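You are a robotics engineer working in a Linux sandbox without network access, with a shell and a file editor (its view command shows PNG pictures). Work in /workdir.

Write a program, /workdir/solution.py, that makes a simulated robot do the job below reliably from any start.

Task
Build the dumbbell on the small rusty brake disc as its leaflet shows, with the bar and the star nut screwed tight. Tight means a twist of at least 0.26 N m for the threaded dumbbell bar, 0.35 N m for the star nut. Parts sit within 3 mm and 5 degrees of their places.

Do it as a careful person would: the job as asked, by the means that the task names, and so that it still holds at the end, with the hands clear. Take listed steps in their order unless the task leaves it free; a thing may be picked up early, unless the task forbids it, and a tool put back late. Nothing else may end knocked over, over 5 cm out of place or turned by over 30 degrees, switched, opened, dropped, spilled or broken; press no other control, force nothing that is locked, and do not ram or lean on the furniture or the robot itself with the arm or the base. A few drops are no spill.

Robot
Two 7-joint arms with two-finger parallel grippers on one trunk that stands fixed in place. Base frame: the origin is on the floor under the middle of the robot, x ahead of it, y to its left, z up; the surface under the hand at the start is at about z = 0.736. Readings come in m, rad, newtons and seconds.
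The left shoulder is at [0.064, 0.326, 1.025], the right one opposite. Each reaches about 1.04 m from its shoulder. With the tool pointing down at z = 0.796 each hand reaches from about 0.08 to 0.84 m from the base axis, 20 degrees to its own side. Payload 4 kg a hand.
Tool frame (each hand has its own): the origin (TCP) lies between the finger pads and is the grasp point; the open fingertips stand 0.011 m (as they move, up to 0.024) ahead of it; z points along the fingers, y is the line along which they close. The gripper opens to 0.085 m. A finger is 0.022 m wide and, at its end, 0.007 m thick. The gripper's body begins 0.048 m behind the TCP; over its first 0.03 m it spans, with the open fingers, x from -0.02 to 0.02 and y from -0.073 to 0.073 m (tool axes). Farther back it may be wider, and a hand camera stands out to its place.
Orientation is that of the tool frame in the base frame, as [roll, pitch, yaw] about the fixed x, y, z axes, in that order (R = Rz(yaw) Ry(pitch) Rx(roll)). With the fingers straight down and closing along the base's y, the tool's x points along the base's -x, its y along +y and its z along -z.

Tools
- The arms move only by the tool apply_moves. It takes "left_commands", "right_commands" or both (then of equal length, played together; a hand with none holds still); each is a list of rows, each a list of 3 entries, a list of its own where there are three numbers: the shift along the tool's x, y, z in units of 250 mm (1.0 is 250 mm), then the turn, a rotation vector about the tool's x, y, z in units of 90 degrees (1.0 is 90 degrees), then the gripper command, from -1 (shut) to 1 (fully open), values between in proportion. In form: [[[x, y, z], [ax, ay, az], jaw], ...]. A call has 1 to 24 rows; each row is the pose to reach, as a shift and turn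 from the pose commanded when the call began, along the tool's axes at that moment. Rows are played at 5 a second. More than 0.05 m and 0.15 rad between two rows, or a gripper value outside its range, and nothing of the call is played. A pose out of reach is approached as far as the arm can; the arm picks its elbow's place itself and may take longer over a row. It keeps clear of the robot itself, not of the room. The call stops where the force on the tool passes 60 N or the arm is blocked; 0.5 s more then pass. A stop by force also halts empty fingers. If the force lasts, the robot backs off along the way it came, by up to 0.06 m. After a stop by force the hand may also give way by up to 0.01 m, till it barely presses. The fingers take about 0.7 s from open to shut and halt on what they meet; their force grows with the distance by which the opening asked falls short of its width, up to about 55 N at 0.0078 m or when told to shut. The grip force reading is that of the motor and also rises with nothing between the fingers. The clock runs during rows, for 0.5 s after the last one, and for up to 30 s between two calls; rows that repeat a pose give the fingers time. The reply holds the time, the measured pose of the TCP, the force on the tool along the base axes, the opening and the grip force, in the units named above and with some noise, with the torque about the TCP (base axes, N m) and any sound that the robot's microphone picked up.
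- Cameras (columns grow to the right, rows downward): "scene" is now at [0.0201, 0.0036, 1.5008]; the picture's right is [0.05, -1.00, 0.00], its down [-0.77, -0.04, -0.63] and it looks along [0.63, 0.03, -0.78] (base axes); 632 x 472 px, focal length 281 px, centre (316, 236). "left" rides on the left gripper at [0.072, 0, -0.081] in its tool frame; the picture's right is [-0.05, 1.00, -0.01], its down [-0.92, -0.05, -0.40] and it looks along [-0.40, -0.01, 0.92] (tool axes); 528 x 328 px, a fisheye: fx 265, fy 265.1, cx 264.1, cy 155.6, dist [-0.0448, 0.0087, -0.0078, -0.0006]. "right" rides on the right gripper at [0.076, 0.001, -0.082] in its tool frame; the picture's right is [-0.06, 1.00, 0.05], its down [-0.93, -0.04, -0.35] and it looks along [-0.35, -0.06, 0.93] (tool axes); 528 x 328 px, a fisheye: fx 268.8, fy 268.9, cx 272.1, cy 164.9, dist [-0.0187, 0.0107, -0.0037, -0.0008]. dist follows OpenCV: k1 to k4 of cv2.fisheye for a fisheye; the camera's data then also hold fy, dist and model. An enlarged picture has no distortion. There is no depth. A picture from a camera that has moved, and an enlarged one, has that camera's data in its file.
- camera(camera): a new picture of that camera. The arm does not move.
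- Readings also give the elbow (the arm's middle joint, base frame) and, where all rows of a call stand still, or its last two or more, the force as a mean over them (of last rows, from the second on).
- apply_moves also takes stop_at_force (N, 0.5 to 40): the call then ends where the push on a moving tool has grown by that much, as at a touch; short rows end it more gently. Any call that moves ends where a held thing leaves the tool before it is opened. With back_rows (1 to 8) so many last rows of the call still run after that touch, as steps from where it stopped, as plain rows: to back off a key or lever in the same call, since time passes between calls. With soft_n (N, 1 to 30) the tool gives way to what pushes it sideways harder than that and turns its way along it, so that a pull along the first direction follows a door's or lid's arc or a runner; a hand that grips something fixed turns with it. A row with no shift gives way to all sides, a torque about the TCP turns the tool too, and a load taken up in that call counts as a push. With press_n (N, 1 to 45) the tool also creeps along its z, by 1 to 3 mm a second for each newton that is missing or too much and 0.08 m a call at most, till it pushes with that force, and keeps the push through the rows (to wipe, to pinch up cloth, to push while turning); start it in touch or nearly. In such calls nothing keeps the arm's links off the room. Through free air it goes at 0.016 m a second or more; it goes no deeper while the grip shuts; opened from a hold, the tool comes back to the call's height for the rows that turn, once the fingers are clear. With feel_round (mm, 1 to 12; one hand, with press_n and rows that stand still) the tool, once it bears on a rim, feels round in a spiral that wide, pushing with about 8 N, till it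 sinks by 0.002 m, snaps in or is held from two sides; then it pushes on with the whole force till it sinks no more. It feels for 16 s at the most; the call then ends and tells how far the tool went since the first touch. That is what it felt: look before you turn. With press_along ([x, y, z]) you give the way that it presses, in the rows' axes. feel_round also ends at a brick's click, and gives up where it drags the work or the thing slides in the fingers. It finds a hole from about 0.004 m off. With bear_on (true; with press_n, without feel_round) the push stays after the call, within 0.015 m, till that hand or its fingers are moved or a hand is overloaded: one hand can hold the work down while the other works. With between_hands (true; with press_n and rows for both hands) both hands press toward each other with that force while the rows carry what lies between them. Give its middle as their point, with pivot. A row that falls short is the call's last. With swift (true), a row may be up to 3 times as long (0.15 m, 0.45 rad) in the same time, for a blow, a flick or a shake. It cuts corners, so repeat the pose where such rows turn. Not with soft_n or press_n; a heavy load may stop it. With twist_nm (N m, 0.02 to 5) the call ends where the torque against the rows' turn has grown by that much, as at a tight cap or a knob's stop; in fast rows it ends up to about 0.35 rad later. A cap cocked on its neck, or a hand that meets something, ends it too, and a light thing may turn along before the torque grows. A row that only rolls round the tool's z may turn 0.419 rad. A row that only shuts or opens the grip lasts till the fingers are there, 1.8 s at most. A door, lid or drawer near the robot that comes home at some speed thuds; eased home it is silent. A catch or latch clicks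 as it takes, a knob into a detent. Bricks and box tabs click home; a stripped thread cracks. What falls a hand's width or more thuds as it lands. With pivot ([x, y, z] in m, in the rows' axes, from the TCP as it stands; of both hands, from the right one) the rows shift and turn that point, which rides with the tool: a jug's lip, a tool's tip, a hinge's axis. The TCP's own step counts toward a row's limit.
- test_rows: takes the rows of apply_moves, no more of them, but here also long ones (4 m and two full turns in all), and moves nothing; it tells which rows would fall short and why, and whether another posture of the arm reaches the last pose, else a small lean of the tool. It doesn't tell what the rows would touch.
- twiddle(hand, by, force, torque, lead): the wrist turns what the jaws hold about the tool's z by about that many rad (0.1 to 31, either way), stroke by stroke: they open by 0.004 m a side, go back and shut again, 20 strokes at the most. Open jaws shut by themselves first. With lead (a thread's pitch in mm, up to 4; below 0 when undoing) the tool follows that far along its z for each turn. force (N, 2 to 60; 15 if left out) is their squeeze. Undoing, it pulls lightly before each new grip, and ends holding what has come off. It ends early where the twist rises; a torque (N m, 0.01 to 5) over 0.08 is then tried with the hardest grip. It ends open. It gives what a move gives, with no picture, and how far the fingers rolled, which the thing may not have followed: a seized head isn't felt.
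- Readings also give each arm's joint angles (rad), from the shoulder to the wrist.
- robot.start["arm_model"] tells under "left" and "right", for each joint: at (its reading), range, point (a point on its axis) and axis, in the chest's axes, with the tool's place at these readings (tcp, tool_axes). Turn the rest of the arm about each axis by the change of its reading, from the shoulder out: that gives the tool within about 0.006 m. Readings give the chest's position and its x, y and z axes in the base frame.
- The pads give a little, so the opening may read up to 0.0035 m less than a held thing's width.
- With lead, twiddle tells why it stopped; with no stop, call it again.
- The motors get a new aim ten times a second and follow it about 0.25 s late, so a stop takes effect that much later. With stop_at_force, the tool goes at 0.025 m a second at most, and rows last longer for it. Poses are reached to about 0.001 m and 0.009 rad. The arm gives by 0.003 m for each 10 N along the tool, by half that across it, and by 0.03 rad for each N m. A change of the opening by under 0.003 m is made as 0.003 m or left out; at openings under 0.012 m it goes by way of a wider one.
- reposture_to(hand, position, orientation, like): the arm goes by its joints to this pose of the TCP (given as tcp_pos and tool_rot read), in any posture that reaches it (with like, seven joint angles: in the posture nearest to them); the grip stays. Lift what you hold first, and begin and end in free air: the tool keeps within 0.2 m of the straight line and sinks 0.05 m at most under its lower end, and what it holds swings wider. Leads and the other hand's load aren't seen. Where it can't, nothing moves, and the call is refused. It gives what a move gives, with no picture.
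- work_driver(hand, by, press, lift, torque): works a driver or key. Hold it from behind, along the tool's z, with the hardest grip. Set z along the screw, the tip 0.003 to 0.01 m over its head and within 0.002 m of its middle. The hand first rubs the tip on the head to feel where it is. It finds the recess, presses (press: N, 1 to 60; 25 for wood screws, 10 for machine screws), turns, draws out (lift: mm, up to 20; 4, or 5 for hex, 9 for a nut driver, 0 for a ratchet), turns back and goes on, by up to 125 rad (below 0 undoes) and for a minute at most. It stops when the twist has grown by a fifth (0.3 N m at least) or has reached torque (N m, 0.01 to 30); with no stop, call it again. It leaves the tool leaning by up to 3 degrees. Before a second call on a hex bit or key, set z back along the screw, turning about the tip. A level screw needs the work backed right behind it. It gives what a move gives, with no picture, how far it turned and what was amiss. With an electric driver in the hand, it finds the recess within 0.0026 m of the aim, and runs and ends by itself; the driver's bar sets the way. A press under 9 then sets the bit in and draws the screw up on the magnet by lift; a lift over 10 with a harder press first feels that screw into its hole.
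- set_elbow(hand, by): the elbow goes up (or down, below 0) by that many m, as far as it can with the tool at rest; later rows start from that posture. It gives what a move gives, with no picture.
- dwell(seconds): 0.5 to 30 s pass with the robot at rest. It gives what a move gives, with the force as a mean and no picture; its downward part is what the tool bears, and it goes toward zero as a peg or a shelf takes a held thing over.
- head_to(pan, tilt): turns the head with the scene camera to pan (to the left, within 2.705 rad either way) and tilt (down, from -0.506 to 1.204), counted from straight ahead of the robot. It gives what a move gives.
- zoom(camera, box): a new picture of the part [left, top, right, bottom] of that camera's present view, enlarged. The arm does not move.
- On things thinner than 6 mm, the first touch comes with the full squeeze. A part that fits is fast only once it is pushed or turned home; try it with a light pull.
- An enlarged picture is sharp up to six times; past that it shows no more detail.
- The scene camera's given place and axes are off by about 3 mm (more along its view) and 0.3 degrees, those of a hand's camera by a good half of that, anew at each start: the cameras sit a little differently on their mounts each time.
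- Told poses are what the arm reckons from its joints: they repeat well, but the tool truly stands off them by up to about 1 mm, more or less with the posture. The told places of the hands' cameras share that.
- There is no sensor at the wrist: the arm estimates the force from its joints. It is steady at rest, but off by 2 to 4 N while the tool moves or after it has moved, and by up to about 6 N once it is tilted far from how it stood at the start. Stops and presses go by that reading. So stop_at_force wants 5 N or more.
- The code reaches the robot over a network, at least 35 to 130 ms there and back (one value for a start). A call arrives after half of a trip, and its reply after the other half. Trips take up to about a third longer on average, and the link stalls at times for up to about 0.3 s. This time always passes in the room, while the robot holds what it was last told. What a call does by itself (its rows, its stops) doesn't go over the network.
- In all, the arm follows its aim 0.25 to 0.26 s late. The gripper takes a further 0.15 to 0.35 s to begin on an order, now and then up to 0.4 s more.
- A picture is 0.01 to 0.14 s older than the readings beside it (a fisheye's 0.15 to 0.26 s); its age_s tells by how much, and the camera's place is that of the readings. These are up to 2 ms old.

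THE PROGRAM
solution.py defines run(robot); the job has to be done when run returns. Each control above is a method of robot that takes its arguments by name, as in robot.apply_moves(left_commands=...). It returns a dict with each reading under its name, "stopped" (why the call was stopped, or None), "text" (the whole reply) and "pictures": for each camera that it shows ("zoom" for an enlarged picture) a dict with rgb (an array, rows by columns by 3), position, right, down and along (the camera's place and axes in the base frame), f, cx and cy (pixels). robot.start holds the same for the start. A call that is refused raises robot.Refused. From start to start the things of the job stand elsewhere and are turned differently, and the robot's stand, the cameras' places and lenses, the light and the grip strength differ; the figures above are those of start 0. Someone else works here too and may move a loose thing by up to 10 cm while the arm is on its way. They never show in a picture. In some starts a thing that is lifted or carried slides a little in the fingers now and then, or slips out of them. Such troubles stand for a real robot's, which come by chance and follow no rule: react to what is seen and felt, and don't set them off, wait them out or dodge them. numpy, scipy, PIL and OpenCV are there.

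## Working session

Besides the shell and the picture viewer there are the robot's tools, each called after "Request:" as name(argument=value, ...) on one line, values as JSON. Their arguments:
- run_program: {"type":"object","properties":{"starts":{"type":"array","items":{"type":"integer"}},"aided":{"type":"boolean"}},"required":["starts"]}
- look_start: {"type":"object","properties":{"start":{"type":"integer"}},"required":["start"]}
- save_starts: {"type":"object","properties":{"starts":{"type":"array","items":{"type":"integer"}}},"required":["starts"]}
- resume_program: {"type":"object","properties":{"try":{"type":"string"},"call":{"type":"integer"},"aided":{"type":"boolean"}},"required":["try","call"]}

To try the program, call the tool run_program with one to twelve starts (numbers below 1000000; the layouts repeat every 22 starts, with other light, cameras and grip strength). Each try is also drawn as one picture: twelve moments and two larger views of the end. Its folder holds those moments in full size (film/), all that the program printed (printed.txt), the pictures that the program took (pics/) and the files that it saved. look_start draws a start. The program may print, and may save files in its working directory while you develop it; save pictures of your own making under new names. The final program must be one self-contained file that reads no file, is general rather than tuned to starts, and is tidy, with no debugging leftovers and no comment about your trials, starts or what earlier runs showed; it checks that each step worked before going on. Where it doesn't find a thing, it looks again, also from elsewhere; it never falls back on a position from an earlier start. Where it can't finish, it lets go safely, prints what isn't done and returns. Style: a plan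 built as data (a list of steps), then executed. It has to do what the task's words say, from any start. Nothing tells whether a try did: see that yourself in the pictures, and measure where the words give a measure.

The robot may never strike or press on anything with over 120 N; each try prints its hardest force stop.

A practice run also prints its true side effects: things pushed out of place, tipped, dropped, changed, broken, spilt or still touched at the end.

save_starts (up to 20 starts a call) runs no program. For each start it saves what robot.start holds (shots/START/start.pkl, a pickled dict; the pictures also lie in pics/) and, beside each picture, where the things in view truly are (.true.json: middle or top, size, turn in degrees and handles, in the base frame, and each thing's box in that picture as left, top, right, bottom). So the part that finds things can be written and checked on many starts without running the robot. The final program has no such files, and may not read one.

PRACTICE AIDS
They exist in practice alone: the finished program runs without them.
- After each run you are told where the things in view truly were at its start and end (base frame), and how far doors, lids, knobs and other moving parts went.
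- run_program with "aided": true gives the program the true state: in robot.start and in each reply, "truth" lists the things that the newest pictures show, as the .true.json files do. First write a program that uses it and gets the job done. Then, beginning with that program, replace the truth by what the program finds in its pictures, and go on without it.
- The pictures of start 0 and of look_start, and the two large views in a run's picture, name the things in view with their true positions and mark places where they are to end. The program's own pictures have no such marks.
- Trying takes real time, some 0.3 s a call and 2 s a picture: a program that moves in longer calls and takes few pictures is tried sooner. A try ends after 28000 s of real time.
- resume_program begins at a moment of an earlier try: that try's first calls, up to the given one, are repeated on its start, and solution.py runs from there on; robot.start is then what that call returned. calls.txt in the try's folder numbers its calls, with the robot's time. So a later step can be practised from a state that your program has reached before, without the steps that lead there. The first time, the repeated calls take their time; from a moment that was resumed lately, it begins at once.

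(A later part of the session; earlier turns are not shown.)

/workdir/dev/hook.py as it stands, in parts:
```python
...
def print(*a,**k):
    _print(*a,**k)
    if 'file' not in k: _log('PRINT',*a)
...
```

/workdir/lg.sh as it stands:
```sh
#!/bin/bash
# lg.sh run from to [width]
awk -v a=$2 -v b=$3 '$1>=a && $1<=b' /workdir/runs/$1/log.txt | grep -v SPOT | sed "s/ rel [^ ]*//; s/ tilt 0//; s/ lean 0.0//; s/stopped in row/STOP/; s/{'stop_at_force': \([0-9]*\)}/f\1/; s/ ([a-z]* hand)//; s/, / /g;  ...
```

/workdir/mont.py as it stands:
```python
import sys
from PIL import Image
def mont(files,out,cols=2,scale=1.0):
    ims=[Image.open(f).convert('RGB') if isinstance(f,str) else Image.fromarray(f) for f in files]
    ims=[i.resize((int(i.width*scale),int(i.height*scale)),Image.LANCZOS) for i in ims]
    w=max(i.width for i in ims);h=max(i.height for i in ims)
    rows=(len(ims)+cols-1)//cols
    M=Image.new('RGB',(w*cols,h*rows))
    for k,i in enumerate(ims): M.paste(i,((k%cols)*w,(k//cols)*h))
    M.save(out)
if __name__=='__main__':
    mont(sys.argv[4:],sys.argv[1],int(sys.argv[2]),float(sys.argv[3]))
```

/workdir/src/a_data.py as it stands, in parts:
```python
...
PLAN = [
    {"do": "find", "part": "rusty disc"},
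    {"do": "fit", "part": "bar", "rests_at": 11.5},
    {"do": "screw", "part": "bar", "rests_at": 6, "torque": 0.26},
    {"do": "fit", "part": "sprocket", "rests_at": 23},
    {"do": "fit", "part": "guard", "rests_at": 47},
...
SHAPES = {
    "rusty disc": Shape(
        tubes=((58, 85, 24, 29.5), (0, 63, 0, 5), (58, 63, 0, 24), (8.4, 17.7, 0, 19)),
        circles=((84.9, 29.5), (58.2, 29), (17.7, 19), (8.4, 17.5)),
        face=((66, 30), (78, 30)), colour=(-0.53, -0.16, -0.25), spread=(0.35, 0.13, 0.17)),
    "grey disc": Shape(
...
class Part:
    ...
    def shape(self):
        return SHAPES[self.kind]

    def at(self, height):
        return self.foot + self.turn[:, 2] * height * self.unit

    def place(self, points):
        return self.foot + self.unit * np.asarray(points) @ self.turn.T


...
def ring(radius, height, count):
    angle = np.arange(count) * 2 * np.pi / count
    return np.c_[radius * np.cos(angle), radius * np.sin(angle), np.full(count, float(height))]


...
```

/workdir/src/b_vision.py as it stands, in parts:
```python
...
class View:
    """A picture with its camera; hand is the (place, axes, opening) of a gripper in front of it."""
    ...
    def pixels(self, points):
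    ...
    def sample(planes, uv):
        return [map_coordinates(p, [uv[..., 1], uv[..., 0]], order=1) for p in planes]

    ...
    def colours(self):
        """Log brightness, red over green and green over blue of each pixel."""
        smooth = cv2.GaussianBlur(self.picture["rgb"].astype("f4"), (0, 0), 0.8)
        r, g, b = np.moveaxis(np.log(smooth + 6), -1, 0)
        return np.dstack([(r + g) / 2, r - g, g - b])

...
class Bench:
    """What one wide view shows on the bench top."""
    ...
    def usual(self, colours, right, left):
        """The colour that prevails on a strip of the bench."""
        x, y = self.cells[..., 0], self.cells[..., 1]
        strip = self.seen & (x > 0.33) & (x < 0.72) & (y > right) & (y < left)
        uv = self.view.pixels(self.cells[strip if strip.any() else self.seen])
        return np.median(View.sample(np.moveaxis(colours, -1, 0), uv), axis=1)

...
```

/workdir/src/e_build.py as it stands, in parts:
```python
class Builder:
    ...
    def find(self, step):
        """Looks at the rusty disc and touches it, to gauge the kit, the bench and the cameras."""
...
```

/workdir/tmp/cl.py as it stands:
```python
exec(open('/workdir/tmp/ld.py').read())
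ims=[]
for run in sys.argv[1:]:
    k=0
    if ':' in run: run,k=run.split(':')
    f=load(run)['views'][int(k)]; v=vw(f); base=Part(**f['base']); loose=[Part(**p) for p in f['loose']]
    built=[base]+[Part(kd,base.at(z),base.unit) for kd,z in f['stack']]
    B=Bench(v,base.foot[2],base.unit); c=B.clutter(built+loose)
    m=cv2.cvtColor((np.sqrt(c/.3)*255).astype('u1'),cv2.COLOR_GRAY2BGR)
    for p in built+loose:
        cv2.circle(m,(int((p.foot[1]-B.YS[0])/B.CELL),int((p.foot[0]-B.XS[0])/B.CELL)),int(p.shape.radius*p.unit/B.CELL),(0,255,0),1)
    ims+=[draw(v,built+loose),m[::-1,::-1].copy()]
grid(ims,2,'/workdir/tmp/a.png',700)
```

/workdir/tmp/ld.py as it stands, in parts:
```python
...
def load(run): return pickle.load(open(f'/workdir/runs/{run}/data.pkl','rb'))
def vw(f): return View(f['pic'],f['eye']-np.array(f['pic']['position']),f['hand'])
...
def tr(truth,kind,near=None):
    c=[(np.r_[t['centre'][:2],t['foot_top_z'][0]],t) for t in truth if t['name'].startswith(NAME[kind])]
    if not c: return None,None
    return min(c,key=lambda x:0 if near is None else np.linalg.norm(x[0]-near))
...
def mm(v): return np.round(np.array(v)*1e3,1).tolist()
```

```bash
cd /workdir && echo S2; ./lg.sh 019_start2 210 216 150; ./lg.sh 019_start2 368 375 150; echo S5; ./lg.sh 019_start5 316 323 150; echo S6;  ./lg.sh 019_start6 272 277 150; ./lg.sh 019_start6 320 324 150; echo S8;  ./lg.sh 019_start8 318 323 150; echo S10;  ./lg.sh 019_start10 412 428 150
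```

```text
S2
210 mv r 413.0 4 [0.6878 -0.235 0.8028] 1.743 F [0.3 -2.1 1.6] Mz 0.02 w 0.0737 0.2 
211 FIT sight hand guard m 0.52 moved [-0.8 3.1 0.0] err [0.2 1.2 0.1] yaw -84.0
212 mv r 414.3 3 [0.6874 -0.2323 0.803] 1.743 F [0.7 -2.9 0.7] Mz 0.02 w 0.0737 0.1 
213 mv r 416.5 2 f10 [0.6874 -0.2321 0.7618] 1.742 F [0.2 -2.0 1.4] Mz -0.02 w 0.0737 0.1 
214 mv r 418.4 2 [0.6876 -0.2322 0.7624] 1.752 F [0.3 -2.4 1.6] Mz -0.09 w 0.0557 48.5 
215 JUMP hand guard [[0.511 0.064 0.796] [0.687 -0.225 0.747]] -> [0.687 -0.233 0.747] hand 0.16
215 mv r 420.1 8 [0.6886 -0.2349 0.9073] 1.74 F [1.0 -2.5 0.8] Mz 0.12 w 0.0281 2.5 STOP 6: the held thing left the tool; the commanded pose is now th
216 mv r 421.4 4 [0.6886 -0.2349 0.8617] 1.752 F [-0.1 -2.9 0.9] Mz -0.01 w 0.0 35.3 
368 mv l 666.1 4 [0.6064 0.3768 0.8019] -0.145 F [1.4 -1.0 -0.3] Mz 0.02 w 0.0785 0.2 
369 FIT sight hand star nut m 0.61 moved [2.2 -0.8 0.0] err [0.2 -0.8 0.1] yaw -98.0
370 mv l 667.5 3 [0.6096 0.3765 0.8018] -0.154 F [0.6 -1.2 -0.1] Mz -0.09 w 0.0785 0.0 
371 mv l 669.6 1 f10 [0.609 0.3767 0.7616] -0.154 F [0.4 -0.6 0.3] Mz -0.09 w 0.0785 0.0 
372 mv l 671.7 2 [0.609 0.3766 0.762] -0.154 F [0.4 -0.4 0.4] Mz -0.05 w 0.06 47.0 
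373 mv l 673.8 8 [0.6079 0.3762 0.9804] -0.145 F [0.5 -0.2 -2.0] Mz -0.09 w 0.06 48.0 
374 JUMP star nut [[0.608 0.376 0.969]] -> [0.634 0.475 0.762] tilt 37 hand 0.34
374 JUMP long steel sleeve [[0.577 0.489 0.76]] -> [0.569 0.535 0.75] tilt 90 hand 0.38
374 JUMP black pulley wheel [[0.578 0.571 0.75]] -> [0.58 0.587 0.75] hand 0.41
374 mv l 675.8 8 [0.5906 0.3229 1.0681] -0.171 F [0.9 -0.9 -1.2] Mz -0.14 w 0.0 38.1 STOP 6: the held thing left the tool; the commanded pose is now t
375 JUMP star nut [[0.634 0.475 0.762]] -> [0.621 0.49 0.751] hand 0.36
375 mv l 677.5 2 [0.5906 0.323 1.0685] -0.171 F [0.7 -0.9 -1.0] Mz -0.06 w 0.078 0.0 
S5
316 mv l 589.0 4 [0.6665 0.243 0.8009] 0.347 F [-0.9 1.0 -0.4] Mz 0.07 w 0.076 0.1 
317 FIT sight hand star nut m 0.59 moved [3.0 1.0 0.0] err [-0.3 -0.0 -0.4] yaw -75.0
318 mv l 590.4 3 [0.6695 0.2455 0.801] 0.262 F [0.5 0.0 -1.2] Mz 0.03 w 0.076 0.0 
319 mv l 592.5 1 f10 [0.6696 0.2447 0.7618] 0.262 F [-0.7 0.1 0.7] Mz 0.23 w 0.076 0.0 
320 mv l 594.6 2 [0.6694 0.2449 0.7625] 0.262 F [0.9 0.5 0.1] Mz 0.19 w 0.058 63.5 
321 mv l 596.7 8 [0.6666 0.2441 0.9722] 0.349 F [0.8 -1.8 -3.1] Mz 0.05 w 0.058 62.4 
322 JUMP star nut [[0.667 0.244 0.96]] -> [0.694 0.298 0.751] tilt 180 hand 0.32
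322 mv l 598.3 8 [0.6593 0.2316 1.0587] 0.317 F [-1.6 -0.1 0.2] Mz 0.06 w 0.0048 1.2 STOP 4: the held thing left the tool; the commanded pose is now t
323 mv l 600.2 2 [0.6595 0.2315 1.0588] 0.317 F [-0.5 0.0 -0.2] Mz 0.03 w 0.0763 0.0 
S6
272 mv l 496.4 3 [0.5034 0.2516 0.8396] -0.181 F [0.5 -0.1 0.6] Mz 0.13 w 0.0547 0.1 
273 mv l 498.6 2 f10 [0.5034 0.252 0.7985] -0.171 F [0.0 -0.6 0.0] Mz -0.01 w 0.0547 0.0 
274 mv l 500.2 2 [0.5032 0.2516 0.7982] -0.173 F [-0.6 -2.1 0.7] Mz -0.1 w 0.0353 70.3 
275 mv l 502.3 8 [0.5015 0.252 1.0122] -0.171 F [0.3 0.5 -14.7] Mz -0.11 w 0.0353 70.7 
276 JUMP grey dumbbell disc [[0.501 0.252 0.983]] -> [0.492 0.241 0.769] hand 0.33
276 mv l 503.7 8 [0.5026 0.2201 1.1] -0.2 F [0.3 0.1 0.1] Mz 0.11 w 0.0 56.3 STOP 5: the held thing left the tool; the commanded pose is now the ['hea
277 mv l 505.5 2 [0.5025 0.2203 1.1001] -0.2 F [-0.4 -0.3 0.9] Mz 0.01 w 0.0544 0.0 
320 mv r 577.2 3 [0.3925 -0.1779 0.8047] 0.349 F [1.7 -0.1 0.1] Mz 0.11 w 0.0668 0.1 
321 mv r 579.4 2 f10 [0.3936 -0.1785 0.7645] 0.351 F [-0.4 -0.9 0.2] Mz 0.1 w 0.0671 0.0 
322 mv r 581.4 2 [0.3934 -0.1784 0.7646] 0.351 F [-0.6 -0.9 0.5] Mz 0.09 w 0.0472 68.6 
323 JUMP thick brass washer [[0.393 -0.178 0.748]] -> [0.401 -0.186 0.748] hand 0.20
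323 mv r 583.3 8 [0.395 -0.1777 0.9431] 0.348 F [-1.4 0.9 -1.2] Mz 0.0 w 0.0128 2.0 STOP 7: the held thing left the tool; the commanded pose is now th
324 mv r 585.0 2 [0.3947 -0.1775 0.9431] 0.348 F [-2.4 1.1 -0.7] Mz 0.01 w 0.0668 0.2 
S8
318 mv r 594.4 1 f10 [0.5415 -0.333 0.7608] -0.869 F [0.0 -1.4 0.3] Mz 0.13 w 0.0636 0.1 
319 mv r 596.5 2 [0.5416 -0.333 0.7611] -0.869 F [0.5 -0.7 -0.1] Mz 0.05 w 0.0452 31.5 
320 mv r 598.8 8 [0.5436 -0.3328 0.9633] -0.878 F [0.9 -0.2 -1.8] Mz 0.0 w 0.0452 31.6 
321 mv r 601.0 8 [0.5271 -0.1926 1.0448] -0.555 F [0.7 -0.8 -2.1] Mz -0.08 w 0.044 28.9 
322 JUMP thick brass washer [[0.528 -0.193 1.027]] -> [0.519 -0.106 0.744] tilt 1 hand 0.30
322 mv r 602.3 5 [0.5116 -0.0715 1.0449] -0.281 F [1.0 -0.8 -0.1] Mz 0.05 w 0.0343 0.1 STOP 5: the held thing left the tool; the commanded pose is now
323 mv r 604.5 8 [0.5335 -0.248 1.0448] -0.681 F [0.6 -0.7 -0.1] Mz 0.13 w 0.0 23.3 
S10
412 FIT sight hand star nut m 0.74 moved [3.4 0.4 0.0] err [0.6 1.5 -0.1] yaw -55.0
413 mv l 729.8 3 [0.407 -0.0218 0.7922] -2.548 F [0.0 1.0 -0.6] Mz 0.02 w 0.0765 0.1 
414 mv l 732.0 1 f10 [0.4065 -0.0218 0.7531] -2.548 F [1.2 0.8 0.8] Mz 0.17 w 0.0765 0.2 
415 mv l 733.9 2 [0.4064 -0.0219 0.7529] -2.548 F [0.9 0.8 0.8] Mz 0.16 w 0.0573 31.2 
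416 mv l 736.1 8 [0.404 -0.0209 0.963] -2.533 F [-0.2 0.7 -2.9] Mz 0.03 w 0.0573 31.0 
417 mv l 738.3 8 [0.4783 0.0304 1.0459] -1.965 F [0.1 1.4 -2.8] Mz 0.06 w 0.0573 31.2 
418 mv l 740.1 6 [0.5386 0.0729 1.0486] -1.513 F [-0.4 0.4 -2.6] Mz 0.11 w 0.0573 31.8 
419 FIT from_head head grey disc m 0.36 moved [0.2 0.0 0.0] err [1.5 1.3 0.5] yaw -73.0
420 FIT in_hand hand star nut m 0.69 moved [-0.3 -0.8 -0.3] lean 0.2 err [-0.6 1.5 -0.7] yaw 4.0
420 FIT in_hand hand star nut m 0.69 moved [0.0 0.2 -0.1] lean 0.2 err [-0.6 1.6 -0.8] yaw 4.0
421 mv l 742.0 3 [0.5348 0.0745 1.0382] -1.515 F [0.5 0.3 -0.4] Mz 0.05 w 0.0573 31.6 
422 mv l 744.1 1 f10 [0.5352 0.0749 1.0141] -1.515 F [-0.7 0.4 0.9] Mz 0.07 w 0.0573 31.8 STOP 1: the force on the tool changed by as much as was aske
423 mv l 744.9 1 f12 [0.5353 0.0749 1.0141] -1.506 F [-1.8 2.2 9.3] Mz 0.02 w 0.0573 31.7 
424 mv l 746.1 8 [0.52 0.0599 1.0407] -1.661 F [0.0 1.6 -1.3] Mz 0.04 w 0.0393 1.6 STOP 4: the held thing left the tool; the commanded pose is now the
425 mv l 748.3 8 [0.5174 0.1726 1.0814] -1.277 F [0.3 0.7 -0.7] Mz 0.06 w 0.0 26.1 
426 mv l 750.4 8 [0.4468 0.3302 1.1313] -0.356 F [1.5 -1.2 -1.1] Mz 0.12 w 0.0 25.7 
427 mv l 752.0 5 [0.4201 0.3896 1.1503] 0.0 F [-0.6 0.4 -0.9] Mz -0.04 w 0.0 25.9 
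427 PRINT fit star nut: the left hand did not get there (STOP 4: the held thing left the tool; the commanded pose is now the measured one)
```

```bash
cd /workdir && awk '$1>=62 && $1<=156' runs/019_start7/log.txt | grep -v SPOT | sed "s/ tilt 0//; s/ lean 0.0//; s/stopped in row/STOP/; s/ ([a-z]* hand)//; s/, / /g; s/  */ /g; s/{'twist_nm': \([0-9.]*\)}/t\1/; s/ q \[[^]]* \([-0-9.]*\)\]/ q7 \1/" | cut -c1-140
```

```text
63 mv l 136.5 2 [0.4199 0.3899 1.1501] 0.0 F [-1.6 1.1 -0.5] Mz 0.13 w 0.0363 0.1 rel -79.0/347.0/26.0 q7 0.1 
64 mv r 138.7 8 [0.5925 -0.1954 0.9984] 1.543 F [1.3 0.8 -2.1] Mz 0.36 w 0.0 55.5 rel -79.0/347.0/26.0 q7 -1.1 
65 mv r 140.2 4 [0.5919 -0.197 0.8485] 1.55 F [-1.3 1.0 -0.4] Mz -0.05 w 0.0 55.9 rel -79.0/347.0/26.0 q7 -0.8 
66 mv r 141.6 4 [0.593 -0.1273 0.8197] 1.55 F [0.4 0.7 -2.1] Mz 0.27 w 0.0 55.5 rel -79.0/347.0/26.0 q7 -0.8 
67 mv r 144.6 12 {'press_n': 25 'bear_on': True} [0.5927 -0.1277 0.798] 1.55 F [-7.7 -5.3 25.2] Mz 0.04 w 0.0 59.7 rel -79.0/347.0/26.0 q7 -
68 mv l 146.8 8 [0.5124 0.0977 1.0791] -0.445 F [-2.2 1.0 0.4] Mz 0.18 w 0.0363 0.1 rel -79.0/347.0/26.0 q7 -0.2 
69 mv l 149.2 5 [0.5463 -0.0096 1.0542] -0.616 F [-2.6 0.3 0.0] Mz -0.01 w 0.0363 0.1 rel -79.0/347.0/26.0 q7 -0.2 
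70 FIT sight hand bar tip m 0.55 moved [-1.8 -0.6 0.2] err [-0.2 0.0 -0.6] yaw -92.0
71 mv l 151.8 8 [0.5704 -0.0276 1.054] 0.379 F [-3.4 1.2 0.1] Mz 0.09 w 0.0363 0.1 rel -79.0/347.0/26.0 q7 -1.1 
72 mv l 153.7 6 [0.588 -0.0416 1.0539] 1.134 F [-3.4 1.2 -1.4] Mz 0.12 w 0.0363 0.0 rel -79.0/347.0/26.0 q7 -1.8 
73 mv l 156.0 4 [0.5937 -0.0458 1.0542] 1.382 F [-3.2 0.4 -1.3] Mz 0.21 w 0.0363 0.0 rel -79.0/347.0/26.0 q7 -2.0 
74 mv l 160.2 2 {'stop_at_force': 10} [0.594 -0.0466 0.9831] 1.382 F [-2.6 1.3 1.3] Mz 0.13 w 0.0363 0.0 rel -79.0/347.0/26.0 q7 -2.2 
75 mv l 161.8 2 [0.5939 -0.046 0.9821] 1.384 F [-1.5 -1.3 2.1] Mz 0.21 w 0.0189 69.3 rel -79.0/347.0/26.0 q7 -2.2 
76 mv l 166.6 15 t0.5 [0.5944 -0.0456 0.981] -2.807 F [0.1 2.9 0.0] Mz 0.26 w 0.0189 69.7 rel -79.0/107.0/266.0 q7 1.9 
77 mv l 168.0 2 [0.5935 -0.0474 0.9826] -2.807 F [-0.5 -0.8 -0.8] Mz 0.19 w 0.0348 0.1 rel -79.0/107.0/266.0 q7 1.9 
78 mv l 172.5 11 [0.5938 -0.0465 0.9817] 1.384 F [-1.4 1.1 -0.6] Mz 0.09 w 0.0348 0.2 rel -79.0/107.0/266.0 q7 -1.8 
79 mv l 174.1 2 [0.5939 -0.0466 0.9819] 1.384 F [-1.6 2.1 0.8] Mz 0.1 w 0.0189 69.8 rel -79.0/107.0/266.0 q7 -1.8 
80 mv l 178.7 15 t0.5 [0.5945 -0.0455 0.9809] -2.807 F [0.0 2.0 1.3] Mz 0.24 w 0.0189 70.0 rel -79.0/227.0/146.0 q7 2.0 
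81 mv l 180.1 2 [0.5935 -0.0465 0.9806] -2.807 F [-2.0 2.0 -0.1] Mz 0.28 w 0.0348 0.0 rel -79.0/227.0/146.0 q7 2.0 
82 mv l 184.7 11 [0.5934 -0.0475 0.9805] 1.384 F [-1.8 0.3 0.7] Mz 0.03 w 0.0348 0.1 rel -79.0/227.0/146.0 q7 -1.8 
83 mv l 186.3 2 [0.594 -0.0465 0.9805] 1.384 F [-1.7 1.9 -0.1] Mz 0.26 w 0.0189 69.9 rel -79.0/227.0/146.0 q7 -1.8 
84 mv l 191.1 15 t0.5 [0.595 -0.0455 0.9792] -2.808 F [-1.4 4.2 -0.4] Mz 0.23 w 0.0189 69.3 rel -79.0/347.0/26.0 q7 2.0 
85 mv l 192.5 2 [0.5934 -0.0465 0.9799] -2.81 F [-5.0 0.9 -0.8] Mz 0.06 w 0.0352 0.1 rel -79.0/347.0/26.0 q7 2.0 
86 mv l 197.3 11 [0.5934 -0.0468 0.9793] 1.386 F [-3.2 -0.5 1.4] Mz 0.07 w 0.0352 0.0 rel -79.0/347.0/26.0 q7 -1.8 
87 mv l 199.1 2 [0.5938 -0.0467 0.9796] 1.386 F [-2.7 -2.2 0.9] Mz 0.0 w 0.0189 69.7 rel -79.0/347.0/26.0 q7 -1.8 
88 mv l 201.4 7 t0.5 [0.5931 -0.0458 0.9795] -0.496 F [-5.4 4.4 0.1] Mz 0.0 w 0.0189 69.8 rel -79.0/239.0/134.0 q7 -0.3 
89 mv l 202.7 20 t0.22 [0.5935 -0.045 0.9792] -0.703 F [-6.0 0.4 2.0] Mz 0.05 w 0.0189 69.7 rel -79.0/227.0/146.0 q7 -0.1 STOP 3: the torque
90 mv l 203.9 3 [0.5936 -0.045 0.9792] -0.747 F [-3.2 4.6 -0.6] Mz 0.06 w 0.0189 69.7 rel -79.0/225.0/148.0 q7 -0.0 
91 mv l 205.1 3 [0.5937 -0.045 0.9792] -0.799 F [-4.9 4.2 -0.1] Mz 0.09 w 0.0189 69.5 rel -79.0/222.0/151.0 q7 0.0 
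92 mv l 206.3 3 [0.5938 -0.0449 0.9792] -0.848 F [-5.0 1.7 0.2] Mz 0.2 w 0.0189 69.7 rel -79.0/219.0/154.0 q7 0.1 
93 mv l 207.5 3 [0.5938 -0.0448 0.9791] -0.896 F [-4.9 3.7 -0.6] Mz 0.2 w 0.0189 69.9 rel -79.0/216.0/157.0 q7 0.1 
94 mv l 208.7 3 [0.5939 -0.0446 0.9791] -0.949 F [-4.3 3.5 -0.3] Mz -0.04 w 0.0189 69.4 rel -79.0/213.0/160.0 q7 0.2 
95 mv l 210.0 3 [0.5937 -0.0443 0.9791] -0.997 F [-4.1 1.5 -0.3] Mz 0.02 w 0.0189 69.8 rel -79.0/210.0/163.0 q7 0.2 
96 mv l 211.2 3 [0.5938 -0.0441 0.9791] -1.046 F [-3.2 2.8 0.0] Mz 0.06 w 0.0189 69.1 rel -79.0/208.0/165.0 q7 0.2 
97 mv l 212.4 3 [0.5939 -0.0444 0.9791] -1.098 F [-2.5 5.7 -0.5] Mz 0.18 w 0.0189 69.8 rel -79.0/205.0/168.0 q7 0.3 
98 mv l 213.6 3 [0.5939 -0.0441 0.979] -1.148 F [-3.0 4.2 -0.6] Mz 0.13 w 0.0189 69.8 rel -79.0/202.0/171.0 q7 0.3 
99 mv l 214.8 3 [0.594 -0.0444 0.9791] -1.196 F [-3.1 4.5 -1.2] Mz 0.16 w 0.0189 70.0 rel -79.0/199.0/174.0 q7 0.4 
100 mv l 216.0 3 [0.5941 -0.044 0.979] -1.243 F [-2.8 1.2 2.3] Mz 0.19 w 0.0189 69.9 rel -79.0/196.0/177.0 q7 0.4 
101 mv l 217.2 3 [0.5942 -0.0444 0.9791] -1.295 F [-3.3 2.3 1.0] Mz 0.12 w 0.0189 69.1 rel -79.0/193.0/180.0 q7 0.5 
102 mv l 218.4 3 [0.5942 -0.044 0.979] -1.344 F [-2.1 2.9 0.9] Mz 0.03 w 0.0189 69.3 rel -79.0/190.0/183.0 q7 0.5 
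103 mv l 219.6 3 [0.5942 -0.0441 0.979] -1.391 F [-2.9 4.3 -0.8] Mz 0.17 w 0.0189 69.9 rel -79.0/188.0/185.0 q7 0.6 
104 mv l 220.8 3 [0.5943 -0.044 0.9789] -1.44 F [-3.8 4.4 -0.1] Mz 0.11 w 0.0189 69.3 rel -79.0/185.0/188.0 q7 0.6 
105 mv l 222.1 3 [0.5944 -0.044 0.9789] -1.491 F [-4.5 3.4 -1.2] Mz 0.14 w 0.0189 69.9 rel -79.0/182.0/191.0 q7 0.7 
106 mv l 223.3 3 [0.5945 -0.0443 0.979] -1.545 F [-2.6 3.9 -0.4] Mz 0.13 w 0.0189 69.8 rel -79.0/179.0/194.0 q7 0.7 
107 mv l 224.5 3 [0.5945 -0.0442 0.979] -1.59 F [-2.3 4.3 -0.9] Mz 0.14 w 0.0189 70.1 rel -79.0/176.0/197.0 q7 0.8 
108 mv l 225.8 3 [0.5946 -0.044 0.9789] -1.641 F [-1.8 2.9 1.2] Mz 0.23 w 0.0189 70.0 rel -79.0/173.0/200.0 q7 0.8 
109 mv l 226.9 3 [0.5946 -0.044 0.9789] -1.689 F [-2.2 4.5 -0.1] Mz 0.19 w 0.0189 69.9 rel -79.0/171.0/202.0 q7 0.9 
110 mv l 228.2 3 [0.5946 -0.044 0.9789] -1.738 F [-0.1 3.1 -0.8] Mz 0.22 w 0.0189 69.6 rel -79.0/168.0/205.0 q7 0.9 
111 mv l 229.4 3 [0.5947 -0.044 0.9788] -1.785 F [0.2 3.1 0.2] Mz 0.2 w 0.0189 70.3 rel -79.0/165.0/208.0 q7 1.0 
112 mv l 230.6 3 [0.5947 -0.0438 0.9786] -1.836 F [-0.6 1.9 -0.2] Mz 0.15 w 0.0189 69.6 rel -79.0/162.0/211.0 q7 1.0 
113 mv l 231.8 3 [0.5947 -0.0438 0.9786] -1.888 F [0.1 2.2 -0.6] Mz 0.09 w 0.0189 69.4 rel -79.0/159.0/214.0 q7 1.1 
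113 TIGHTEN idle 0.0 angle 1.19 peak 0.225 rel -79.0/159.0/214.0 grip 69.4
114 mv l 233.2 2 [0.5935 -0.0457 0.9795] -1.892 F [-1.6 1.6 -2.1] Mz 0.17 w 0.0348 0.1 rel -79.0/159.0/214.0 q7 1.1 
115 mv l 236.8 8 [0.5935 -0.0458 0.9797] 1.248 F [-2.3 1.5 1.6] Mz 0.17 w 0.0348 0.0 rel -79.0/159.0/214.0 q7 -1.7 
116 mv l 238.4 2 [0.594 -0.0457 0.9795] 1.253 F [0.0 -0.2 1.1] Mz 0.17 w 0.0189 69.1 rel -79.0/159.0/214.0 q7 -1.7 
117 mv l 243.0 20 t0.22 [0.594 -0.0446 0.9789] -0.843 F [-0.4 2.8 1.0] Mz 0.29 w 0.0189 69.6 rel -79.0/39.0/334.0 q7 0.3 
118 mv l 244.2 20 t0.22 [0.5961 -0.0446 0.9788] -0.969 F [-0.9 2.8 -0.6] Mz -0.04 w 0.0185 70.0 rel -81.0/37.0/338.0 q7 0.5 STOP 3: the torq
119 mv l 245.4 3 [0.5963 -0.0446 0.9788] -1.007 F [-3.0 3.9 0.1] Mz 0.37 w 0.0185 70.1 rel -81.0/34.0/341.0 q7 0.5 
120 mv l 246.7 3 [0.5975 -0.0443 0.9791] -1.044 F [1.0 1.5 -0.9] Mz 0.5 w 0.0185 69.4 rel -83.0/34.0/343.0 q7 0.5 
121 mv l 247.8 3 [0.5989 -0.0448 0.979] -1.079 F [4.1 -3.3 -0.8] Mz 1.03 w 0.0185 69.9 rel -84.0/34.0/344.0 q7 0.6 
121 TIGHTEN idle 0.17 angle 0.11 peak 0.765 rel -84.0/34.0/344.0 grip 69.9
122 mv l 249.7 2 [0.5987 -0.0447 0.9793] -1.079 F [-2.3 0.6 -1.1] Mz 0.09 w 0.0348 0.1 rel -84.0/34.0/344.0 q7 0.6 
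122 WOUND bar rel -84.0/34.0/344.0
123 mv l 253.2 4 [0.5707 -0.0273 1.0528] -0.885 F [-1.5 0.5 -0.5] Mz 0.19 w 0.0348 0.1 rel -84.0/34.0/344.0 q7 0.6 
125 mv l 254.9 2 [0.5704 -0.0273 1.0531] -0.885 F [-3.1 -0.5 -1.5] Mz 0.15 w 0.0851 0.0 rel -84.0/34.0/344.0 q7 0.6 
126 mv l 257.3 8 [0.4998 0.1354 1.0886] -0.389 F [-2.3 0.0 -1.3] Mz 0.07 w 0.0851 0.1 rel -84.0/34.0/344.0 q7 0.5 
127 mv l 259.1 5 [0.4431 0.3167 1.1336] -0.117 F [-1.8 0.5 -1.3] Mz 0.07 w 0.0851 0.0 rel -84.0/34.0/344.0 q7 0.6 
128 mv l 260.5 4 [0.4197 0.3903 1.1496] 0.004 F [-3.3 0.3 0.1] Mz 0.08 w 0.0851 0.1 rel -84.0/34.0/344.0 q7 0.7 
129 mv r 261.7 3 [0.5933 -0.1268 0.803] 1.541 F [-1.5 1.1 0.3] Mz 0.01 w 0.0 55.5 rel -84.0/34.0/344.0 q7 -0.7 
130 mv r 263.9 8 [0.5907 -0.1966 0.9984] 1.55 F [0.0 1.6 -2.1] Mz 0.19 w 0.0 56.1 rel -84.0/34.0/344.0 q7 -1.0 
131 mv r 266.0 6 [0.5511 -0.3257 1.1235] 1.044 F [-0.1 0.2 -1.7] Mz -0.12 w 0.0 55.9 rel -84.0/34.0/344.0 q7 -1.2 
132 mv r 267.4 4 [0.5299 -0.3891 1.1504] 0.806 F [-2.2 -0.2 -1.7] Mz -0.24 w 0.0 55.7 rel -84.0/34.0/344.0 q7 -1.3 
132 PRINT screw bar: row 1 steps farther than a row can; nothing moved
134 FIT survey head rim m 0.60 moved [5.6 -0.3 0.0] err [2.2 0.3 0.3] yaw -84.0
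136 mv l 277.6 2 [0.4204 0.3901 1.1497] 0.003 F [-2.4 0.9 -0.9] Mz -0.05 w 0.0352 0.0 rel -84.0/34.0/344.0 q7 0.1 
137 mv r 279.8 8 [0.5972 -0.196 0.9994] 1.532 F [-0.9 0.7 0.4] Mz 0.12 w 0.0 56.5 rel -84.0/34.0/344.0 q7 -1.1 
138 mv r 281.2 4 [0.5969 -0.1968 0.8477] 1.543 F [-1.2 1.2 -1.0] Mz -0.1 w 0.0 56.0 rel -84.0/34.0/344.0 q7 -0.8 
139 mv r 282.6 4 [0.5988 -0.1277 0.8193] 1.543 F [-1.7 0.6 -0.1] Mz -0.09 w 0.0 56.4 rel -84.0/34.0/344.0 q7 -0.8 
140 mv r 285.6 12 {'press_n': 25 'bear_on': True} [0.5986 -0.1282 0.7981] 1.553 F [-6.4 -4.6 25.7] Mz 0.37 w 0.0 55.8 rel -84.0/34.0/344.0 q
141 mv l 287.9 8 [0.5155 0.0971 1.0794] -0.449 F [-2.1 1.9 -0.8] Mz 0.06 w 0.0352 0.0 rel -84.0/34.0/344.0 q7 -0.2 
142 mv l 289.6 5 [0.5518 -0.0102 1.0541] -0.61 F [-2.0 -0.5 -0.6] Mz 0.06 w 0.0352 0.1 rel -84.0/34.0/344.0 q7 -0.2 
143 FIT sight hand bar tip m 0.57 moved [-2.1 -0.0 -5.4] err [0.1 -0.7 -0.3] yaw -50.0
144 mv l 292.4 8 [0.5753 -0.028 1.0537] 0.391 F [-1.3 1.1 0.1] Mz -0.04 w 0.0352 0.0 rel -84.0/34.0/344.0 q7 -1.1 
145 mv l 294.3 6 [0.5937 -0.0416 1.0546] 1.136 F [-2.4 0.8 -0.2] Mz 0.11 w 0.0352 0.0 rel -84.0/34.0/344.0 q7 -1.8 
146 mv l 299.9 4 [0.5969 -0.0446 1.0523] 1.382 F [-2.3 0.3 0.0] Mz 0.03 w 0.0352 0.1 rel -84.0/34.0/344.0 q7 -2.0 
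147 mv l 301.4 3 [0.5972 -0.0445 1.0522] 1.382 F [-2.5 0.0 0.1] Mz 0.03 w 0.0352 0.1 rel -84.0/34.0/344.0 q7 -2.0 
148 mv l 305.0 2 {'stop_at_force': 10} [0.5997 -0.0454 0.9773] 1.391 F [-1.0 -0.7 0.3] Mz 0.23 w 0.0352 0.2 rel -84.0/34.0/344.0 q7 -2.2 
149 mv l 306.6 2 [0.5997 -0.0454 0.9778] 1.389 F [-3.2 2.8 0.2] Mz 0.1 w 0.0189 69.9 rel -84.0/34.0/344.0 q7 -2.2 
150 mv l 307.5 20 t0.22 [0.6014 -0.0441 0.9779] 1.379 F [0.3 2.4 0.7] Mz 0.11 w 0.0189 69.7 rel -86.0/36.0/344.0 q7 -2.2 STOP 2: the torque 
151 mv l 308.7 3 [0.6015 -0.0441 0.9779] 1.354 F [2.2 0.6 0.0] Mz 0.82 w 0.0189 69.3 rel -86.0/34.0/346.0 q7 -2.2 
152 mv l 309.9 3 [0.603 -0.0442 0.9777] 1.316 F [1.5 0.8 -0.2] Mz 0.95 w 0.0189 69.7 rel -87.0/34.0/347.0 q7 -2.1 
152 TIGHTEN idle 0.1 angle 0.06 peak 0.8849999999999999 rel -87.0/34.0/347.0 grip 69.7
153 mv l 312.2 2 [0.6026 -0.0443 0.9777] 1.318 F [-2.9 -0.5 1.5] Mz 0.21 w 0.0348 0.1 rel -87.0/34.0/347.0 q7 -2.1 
153 WOUND bar rel -87.0/34.0/347.0
154 mv l 313.4 8 [0.5998 -0.045 1.042] 1.281 F [-3.5 0.2 0.8] Mz 0.12 w 0.0348 0.1 rel -87.0/34.0/347.0 q7 -1.9 
155 mv l 315.4 2 [0.6001 -0.0442 1.043] 1.283 F [-1.9 0.4 0.4] Mz 0.0 w 0.0851 0.1 rel -87.0/34.0/347.0 q7 -1.9 
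156 mv l 321.8 8 [0.5791 -0.0294 1.0531] 0.455 F [-2.2 0.2 -1.6] Mz 0.09 w 0.0851 0.0 rel -87.0/34.0/347.0 q7 -0.8 
```

```bash
cd /workdir && python - <<'E'
exec(open('/workdir/tmp/ld.py').read())
for r in ('019_start6','019_start2','019_start10'):
    print(r,[(i,v['n']) for i,v in enumerate(load(r)['views'])])
E
python tmp/cl.py 019_start6:8 019_start2:-1 019_start10:-1
```

```text
019_start6 [(0, 18), (1, 32), (2, 62), (3, 114), (4, 144), (5, 173), (6, 201), (7, 229), (8, 254), (9, 260), (10, 262), (11, 283), (12, 309), (13, 331), (14, 357), (15, 386)]
019_start2 [(0, 18), (1, 32), (2, 59), (3, 116), (4, 144), (5, 174), (6, 202), (7, 230), (8, 258), (9, 287), (10, 305), (11, 331), (12, 360), (13, 381), (14, 388), (15, 394), (16, 396), (17, 398)]
019_start10 [(0, 18), (1, 32), (2, 59), (3, 202), (4, 232), (5, 262), (6, 289), (7, 318), (8, 345), (9, 373), (10, 402), (11, 429), (12, 435), (13, 441), (14, 443), (15, 445)]
```

View /workdir/tmp/a.png

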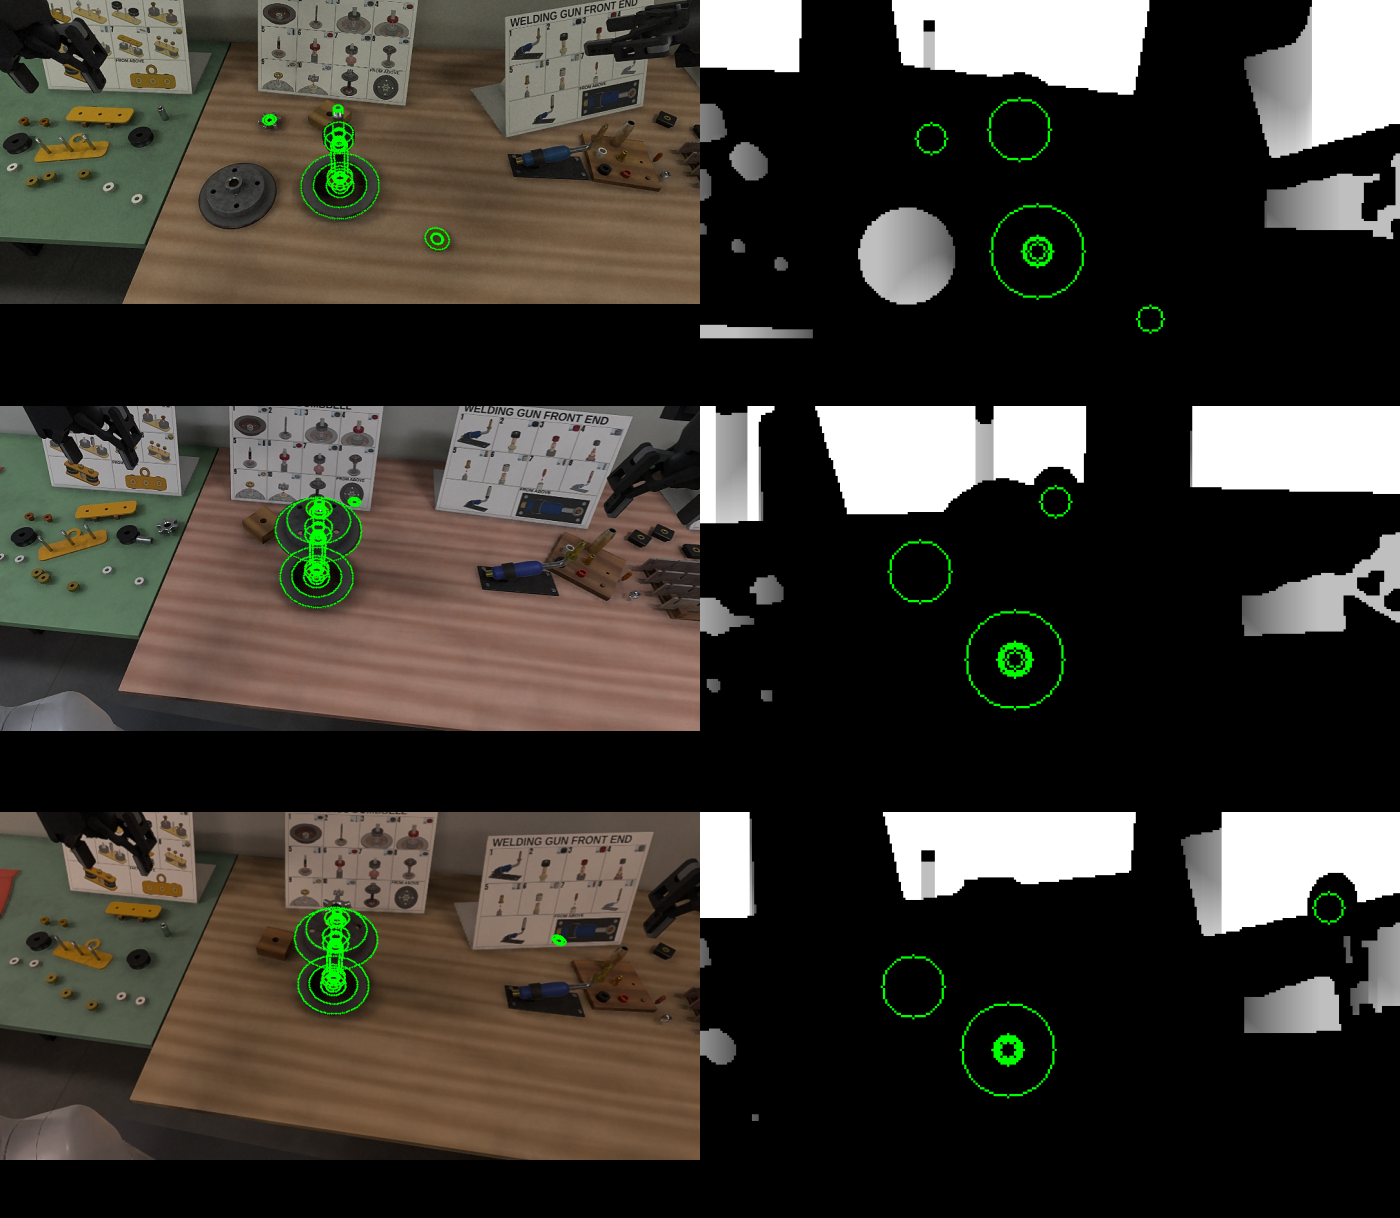

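```bash
cd /workdir && cat > tmp/sv2.py <<'E'
exec(open('/workdir/tmp/ld.py').read())
import collections
st=collections.defaultdict(list)
for run in sorted(glob.glob('runs/019_*')):
    for i,f in enumerate(load(run[5:])['views']):
        if f['hand']: 
            print(run,i,'hand view',[(p['kind'],mm(p['foot'][:2]),round(p['match'],2)) for p in f['loose'] if p['kind']!='block']); continue
        if i==0: continue
        waiting=[s['part'] for s in PLAN if s['do']=='fit'][len(f['stack']):]
        for k in set(waiting):
            P=[p for p in f['loose'] if p['kind']==k]
            if len(P)<waiting.count(k): print(run,i,'missing',k)
            for p in P:
                t=tr(f['truth'],k,p['foot'])[0]; e=np.linalg.norm(t-p['foot']) if t is not None else 9
                if e>.006: print(run,i,k,'err',round(e,3),round(p['match'],2))
                else: st[k].append(p['match'])
for k,v in st.items(): print(k,np.percentile(v,[0,5,50,100]).round(2))
f=load('019_start6')['views'][8]; v=vw(f); base=Part(**f['base']); built=[base]+[Part(kd,base.at(z),base.unit) for kd,z in f['stack']]
_f=fit
def fit(*a,**k):
    r=_f(*a,**k); print(mm(a[1].foot),mm(r.foot),r.match); return r
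print(Bench(v,base.foot[2],base.unit).find('grey disc',1,built))
E
python tmp/sv2.py
```

```text
runs/019_start10 11 missing star nut
runs/019_start10 12 hand view []
runs/019_start10 13 hand view [('star nut', [807.3, 222.4], np.float64(0.23))]
runs/019_start10 14 star nut err 0.675 0.24
runs/019_start10 15 star nut err 0.675 0.25
runs/019_start11 1 missing grey disc
runs/019_start11 2 missing grey disc
runs/019_start11 2 missing star nut
runs/019_start11 3 missing grey disc
runs/019_start11 4 missing grey disc
runs/019_start11 4 missing star nut
runs/019_start11 5 missing grey disc
runs/019_start11 5 missing star nut
runs/019_start11 6 missing grey disc
runs/019_start11 6 missing star nut
runs/019_start11 7 missing grey disc
runs/019_start11 7 missing star nut
runs/019_start11 8 missing grey disc
runs/019_start11 8 missing star nut
runs/019_start11 9 missing star nut
runs/019_start11 9 missing grey disc
runs/019_start2 13 missing star nut
runs/019_start2 14 hand view []
runs/019_start2 15 hand view [('star nut', [789.3, -11.3], np.float64(0.2))]
runs/019_start2 16 star nut err 0.529 0.2
runs/019_start2 17 star nut err 0.529 0.2
runs/019_start3 3 star nut err 0.006 0.48
runs/019_start3 6 star nut err 0.006 0.48
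runs/019_start3 9 star nut err 0.006 0.49
runs/019_start6 2 missing grey disc
runs/019_start6 3 missing grey disc
runs/019_start6 4 missing grey disc
runs/019_start6 5 missing grey disc
runs/019_start6 6 missing grey disc
runs/019_start6 7 missing grey disc
runs/019_start6 8 missing grey disc
runs/019_start6 9 hand view [('grey disc', [505.7, 252.9], np.float64(0.29)), ('washer', [394.7, -178.5], np.float64(0.37)), ('star nut', [718.3, 209.6], np.float64(0.39))]
grip [0.6  0.61 0.67 0.72]
washer [0.28 0.29 0.41 0.5 ]
guard [0.24 0.39 0.55 0.63]
grey disc [0.45 0.46 0.52 0.57]
star nut [0.39 0.4  0.43 0.51]
bar [0.4  0.42 0.48 0.53]
sprocket [0.42 0.43 0.48 0.55]
[464.0, 228.0, 743.2] [483.3, 242.8, 743.2] 0.14477948996396459
[824.0, -96.0, 743.2] [830.7, -72.2, 743.2] 0.1623652112855957
[304.0, 444.0, 743.2] [301.5, 460.7, 743.2] 0.08249145724435819
[576.0, -472.0, 743.2] [593.9, -486.9, 743.2] 0.15558329327964351
[Part(kind='grey disc', foot=array([0.48326727, 0.24276107, 0.74320859]), unit=np.float64(0.0010089831045277447), turn=array([[1., 0., 0.],
       [0., 1., 0.],
       [0., 0., 1.]]), match=np.float64(0.12403683523656212), bar=0.0)]
```

```bash
cd /workdir && cat > tmp/col.py <<'E'
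exec(open('/workdir/tmp/ld.py').read())
np.set_printoptions(precision=2,suppress=True,linewidth=200)
import collections
st=collections.defaultdict(list)
for run in sorted(glob.glob('runs/019_*'))+['runs/016_start0','runs/018_start4']:
    f=load(run[5:])['views'][0]; v=vw(f); base=Part(**f['base']); z=tr(f['truth'],'rusty disc'); u=z[1]['size'][0]/170
    B=Bench(v,base.foot[2],u)
    for k in list(SHAPES)[:8]:
        t=tr(f['truth'],k)[0]
        if t is None: continue
        p=fit(v,Part(k,t,u),0.012)
        pts=np.vstack([p.place(ring(r,h,24)) for r,h in p.shape.face])
        st[k].append(np.median(View.sample(np.moveaxis(B.colours,-1,0),v.pixels(pts)),axis=1))
    st['green'].append(B.usual(B.colours,0.48,0.62)); st['woodabs'].append(B.usual(v.colours(),-0.35,0.3))
for k,x in st.items():
    x=np.array(x); print(k,SHAPES[k].colour if k in SHAPES else '',SHAPES[k].spread if k in SHAPES else '');print(x.T)
E
python tmp/col.py
```

```text
rusty disc (-0.53, -0.16, -0.25) (0.35, 0.13, 0.17)
[[-0.67 -0.44 -0.37 -0.5  -0.5  -0.57 -0.37 -0.55 -0.39 -0.52 -0.49 -0.7 ]
 [-0.12 -0.13 -0.22 -0.24 -0.08 -0.16 -0.18 -0.14 -0.05 -0.17 -0.16 -0.1 ]
 [-0.17 -0.24 -0.2  -0.13 -0.27 -0.12 -0.2  -0.29 -0.3  -0.12 -0.36 -0.21]]
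grey disc (-0.63, -0.18, -0.28) (0.35, 0.13, 0.17)
[[-0.65 -0.45 -0.38 -0.48 -0.47 -0.52 -0.34 -0.59 -0.46 -0.62 -0.49 -0.72]
 [-0.14 -0.15 -0.24 -0.26 -0.09 -0.18 -0.2  -0.16 -0.07 -0.19 -0.17 -0.12]
 [-0.2  -0.27 -0.22 -0.17 -0.3  -0.16 -0.22 -0.34 -0.33 -0.17 -0.4  -0.25]]
bar (-1.33, -0.06, -0.17) (0.35, 0.18, 0.22)
[[-1.48 -1.23 -1.11 -1.23 -1.23 -1.26 -1.16 -1.36 -1.22 -1.28 -1.26 -1.37]
 [-0.05 -0.05 -0.15 -0.2  -0.01 -0.09 -0.12 -0.04 -0.01 -0.1  -0.12 -0.  ]
 [-0.1  -0.17 -0.17 -0.1  -0.26 -0.09 -0.15 -0.27 -0.27 -0.09 -0.33 -0.21]]
grip (-1.7, -0.11, -0.22) (0.4, 0.2, 0.25)
[[-1.86 -1.62 -1.54 -1.68 -1.64 -1.78 -1.61 -1.59 -1.64 -1.8  -1.65 -1.79]
 [-0.1  -0.1  -0.19 -0.25 -0.06 -0.1  -0.16 -0.11 -0.03 -0.18 -0.12 -0.05]
 [-0.15 -0.21 -0.18 -0.08 -0.24 -0.14 -0.19 -0.27 -0.28 -0.05 -0.36 -0.23]]
sprocket (-0.97, -0.17, -0.29) (0.33, 0.14, 0.2)
[[-1.14 -0.81 -0.94 -0.96 -1.06 -1.01 -0.89 -1.06 -0.83 -1.02 -0.92 -1.2 ]
 [-0.14 -0.16 -0.22 -0.26 -0.08 -0.17 -0.22 -0.15 -0.07 -0.19 -0.17 -0.1 ]
 [-0.21 -0.24 -0.22 -0.16 -0.32 -0.16 -0.22 -0.34 -0.35 -0.18 -0.41 -0.26]]
guard (-0.47, 0.85, -0.13) (0.45, 0.3, 0.4)
[[-0.53 -0.44 -0.35 -0.46 -0.46 -0.49 -0.39 -0.47 -0.35 -0.46 -0.46 -0.62]
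 [ 0.83  0.98  0.8   0.98  1.04  0.89  0.88  0.99  0.9   0.77  0.81  0.71]
 [-0.03 -0.02  0.03 -0.27 -0.35  0.2  -0.1  -0.06 -0.03 -0.08 -0.22 -0.23]]
washer (-0.24, -0.01, 0.45) (0.45, 0.13, 0.2)
[[-0.31 -0.17 -0.07 -0.25 -0.25 -0.25 -0.18 -0.13 -0.08 -0.33 -0.03 -0.43]
 [-0.01  0.05 -0.04 -0.07  0.1   0.04 -0.03 -0.01  0.05  0.03 -0.04  0.06]
 [ 0.55  0.42  0.37  0.57  0.54  0.61  0.48  0.57  0.41  0.67  0.3   0.37]]
star nut (-0.4, -0.16, -0.25) (0.9, 0.12, 0.15)
[[-0.3  -0.24 -0.09 -0.21 -0.2  -0.22 -0.13 -0.24 -0.12 -0.31 -0.27 -0.37]
 [-0.14 -0.14 -0.23 -0.25 -0.09 -0.17 -0.19 -0.14 -0.07 -0.2  -0.18 -0.11]
 [-0.16 -0.22 -0.18 -0.11 -0.25 -0.13 -0.19 -0.31 -0.28 -0.12 -0.37 -0.21]]
green  
[[ 0.01  0.03 -0.01  0.01  0.02  0.05  0.03 -0.01  0.04 -0.07 -0.06 -0.06]
 [-0.3  -0.35 -0.46 -0.5  -0.28 -0.37 -0.41 -0.38 -0.24 -0.39 -0.4  -0.3 ]
 [-0.08 -0.13  0.01  0.11 -0.22 -0.01 -0.04 -0.2  -0.27  0.03 -0.24 -0.12]]
woodabs  
[[ 4.69  4.39  4.5   4.58  4.64  4.54  4.5   4.59  4.42  4.61  4.57  4.62]
 [ 0.14  0.28  0.19  0.26  0.22  0.17  0.2   0.13 -0.02  0.22  0.23  0.1 ]
 [ 0.18  0.32  0.27  0.12  0.28  0.25  0.27  0.32  0.35  0.19  0.4   0.29]]
```

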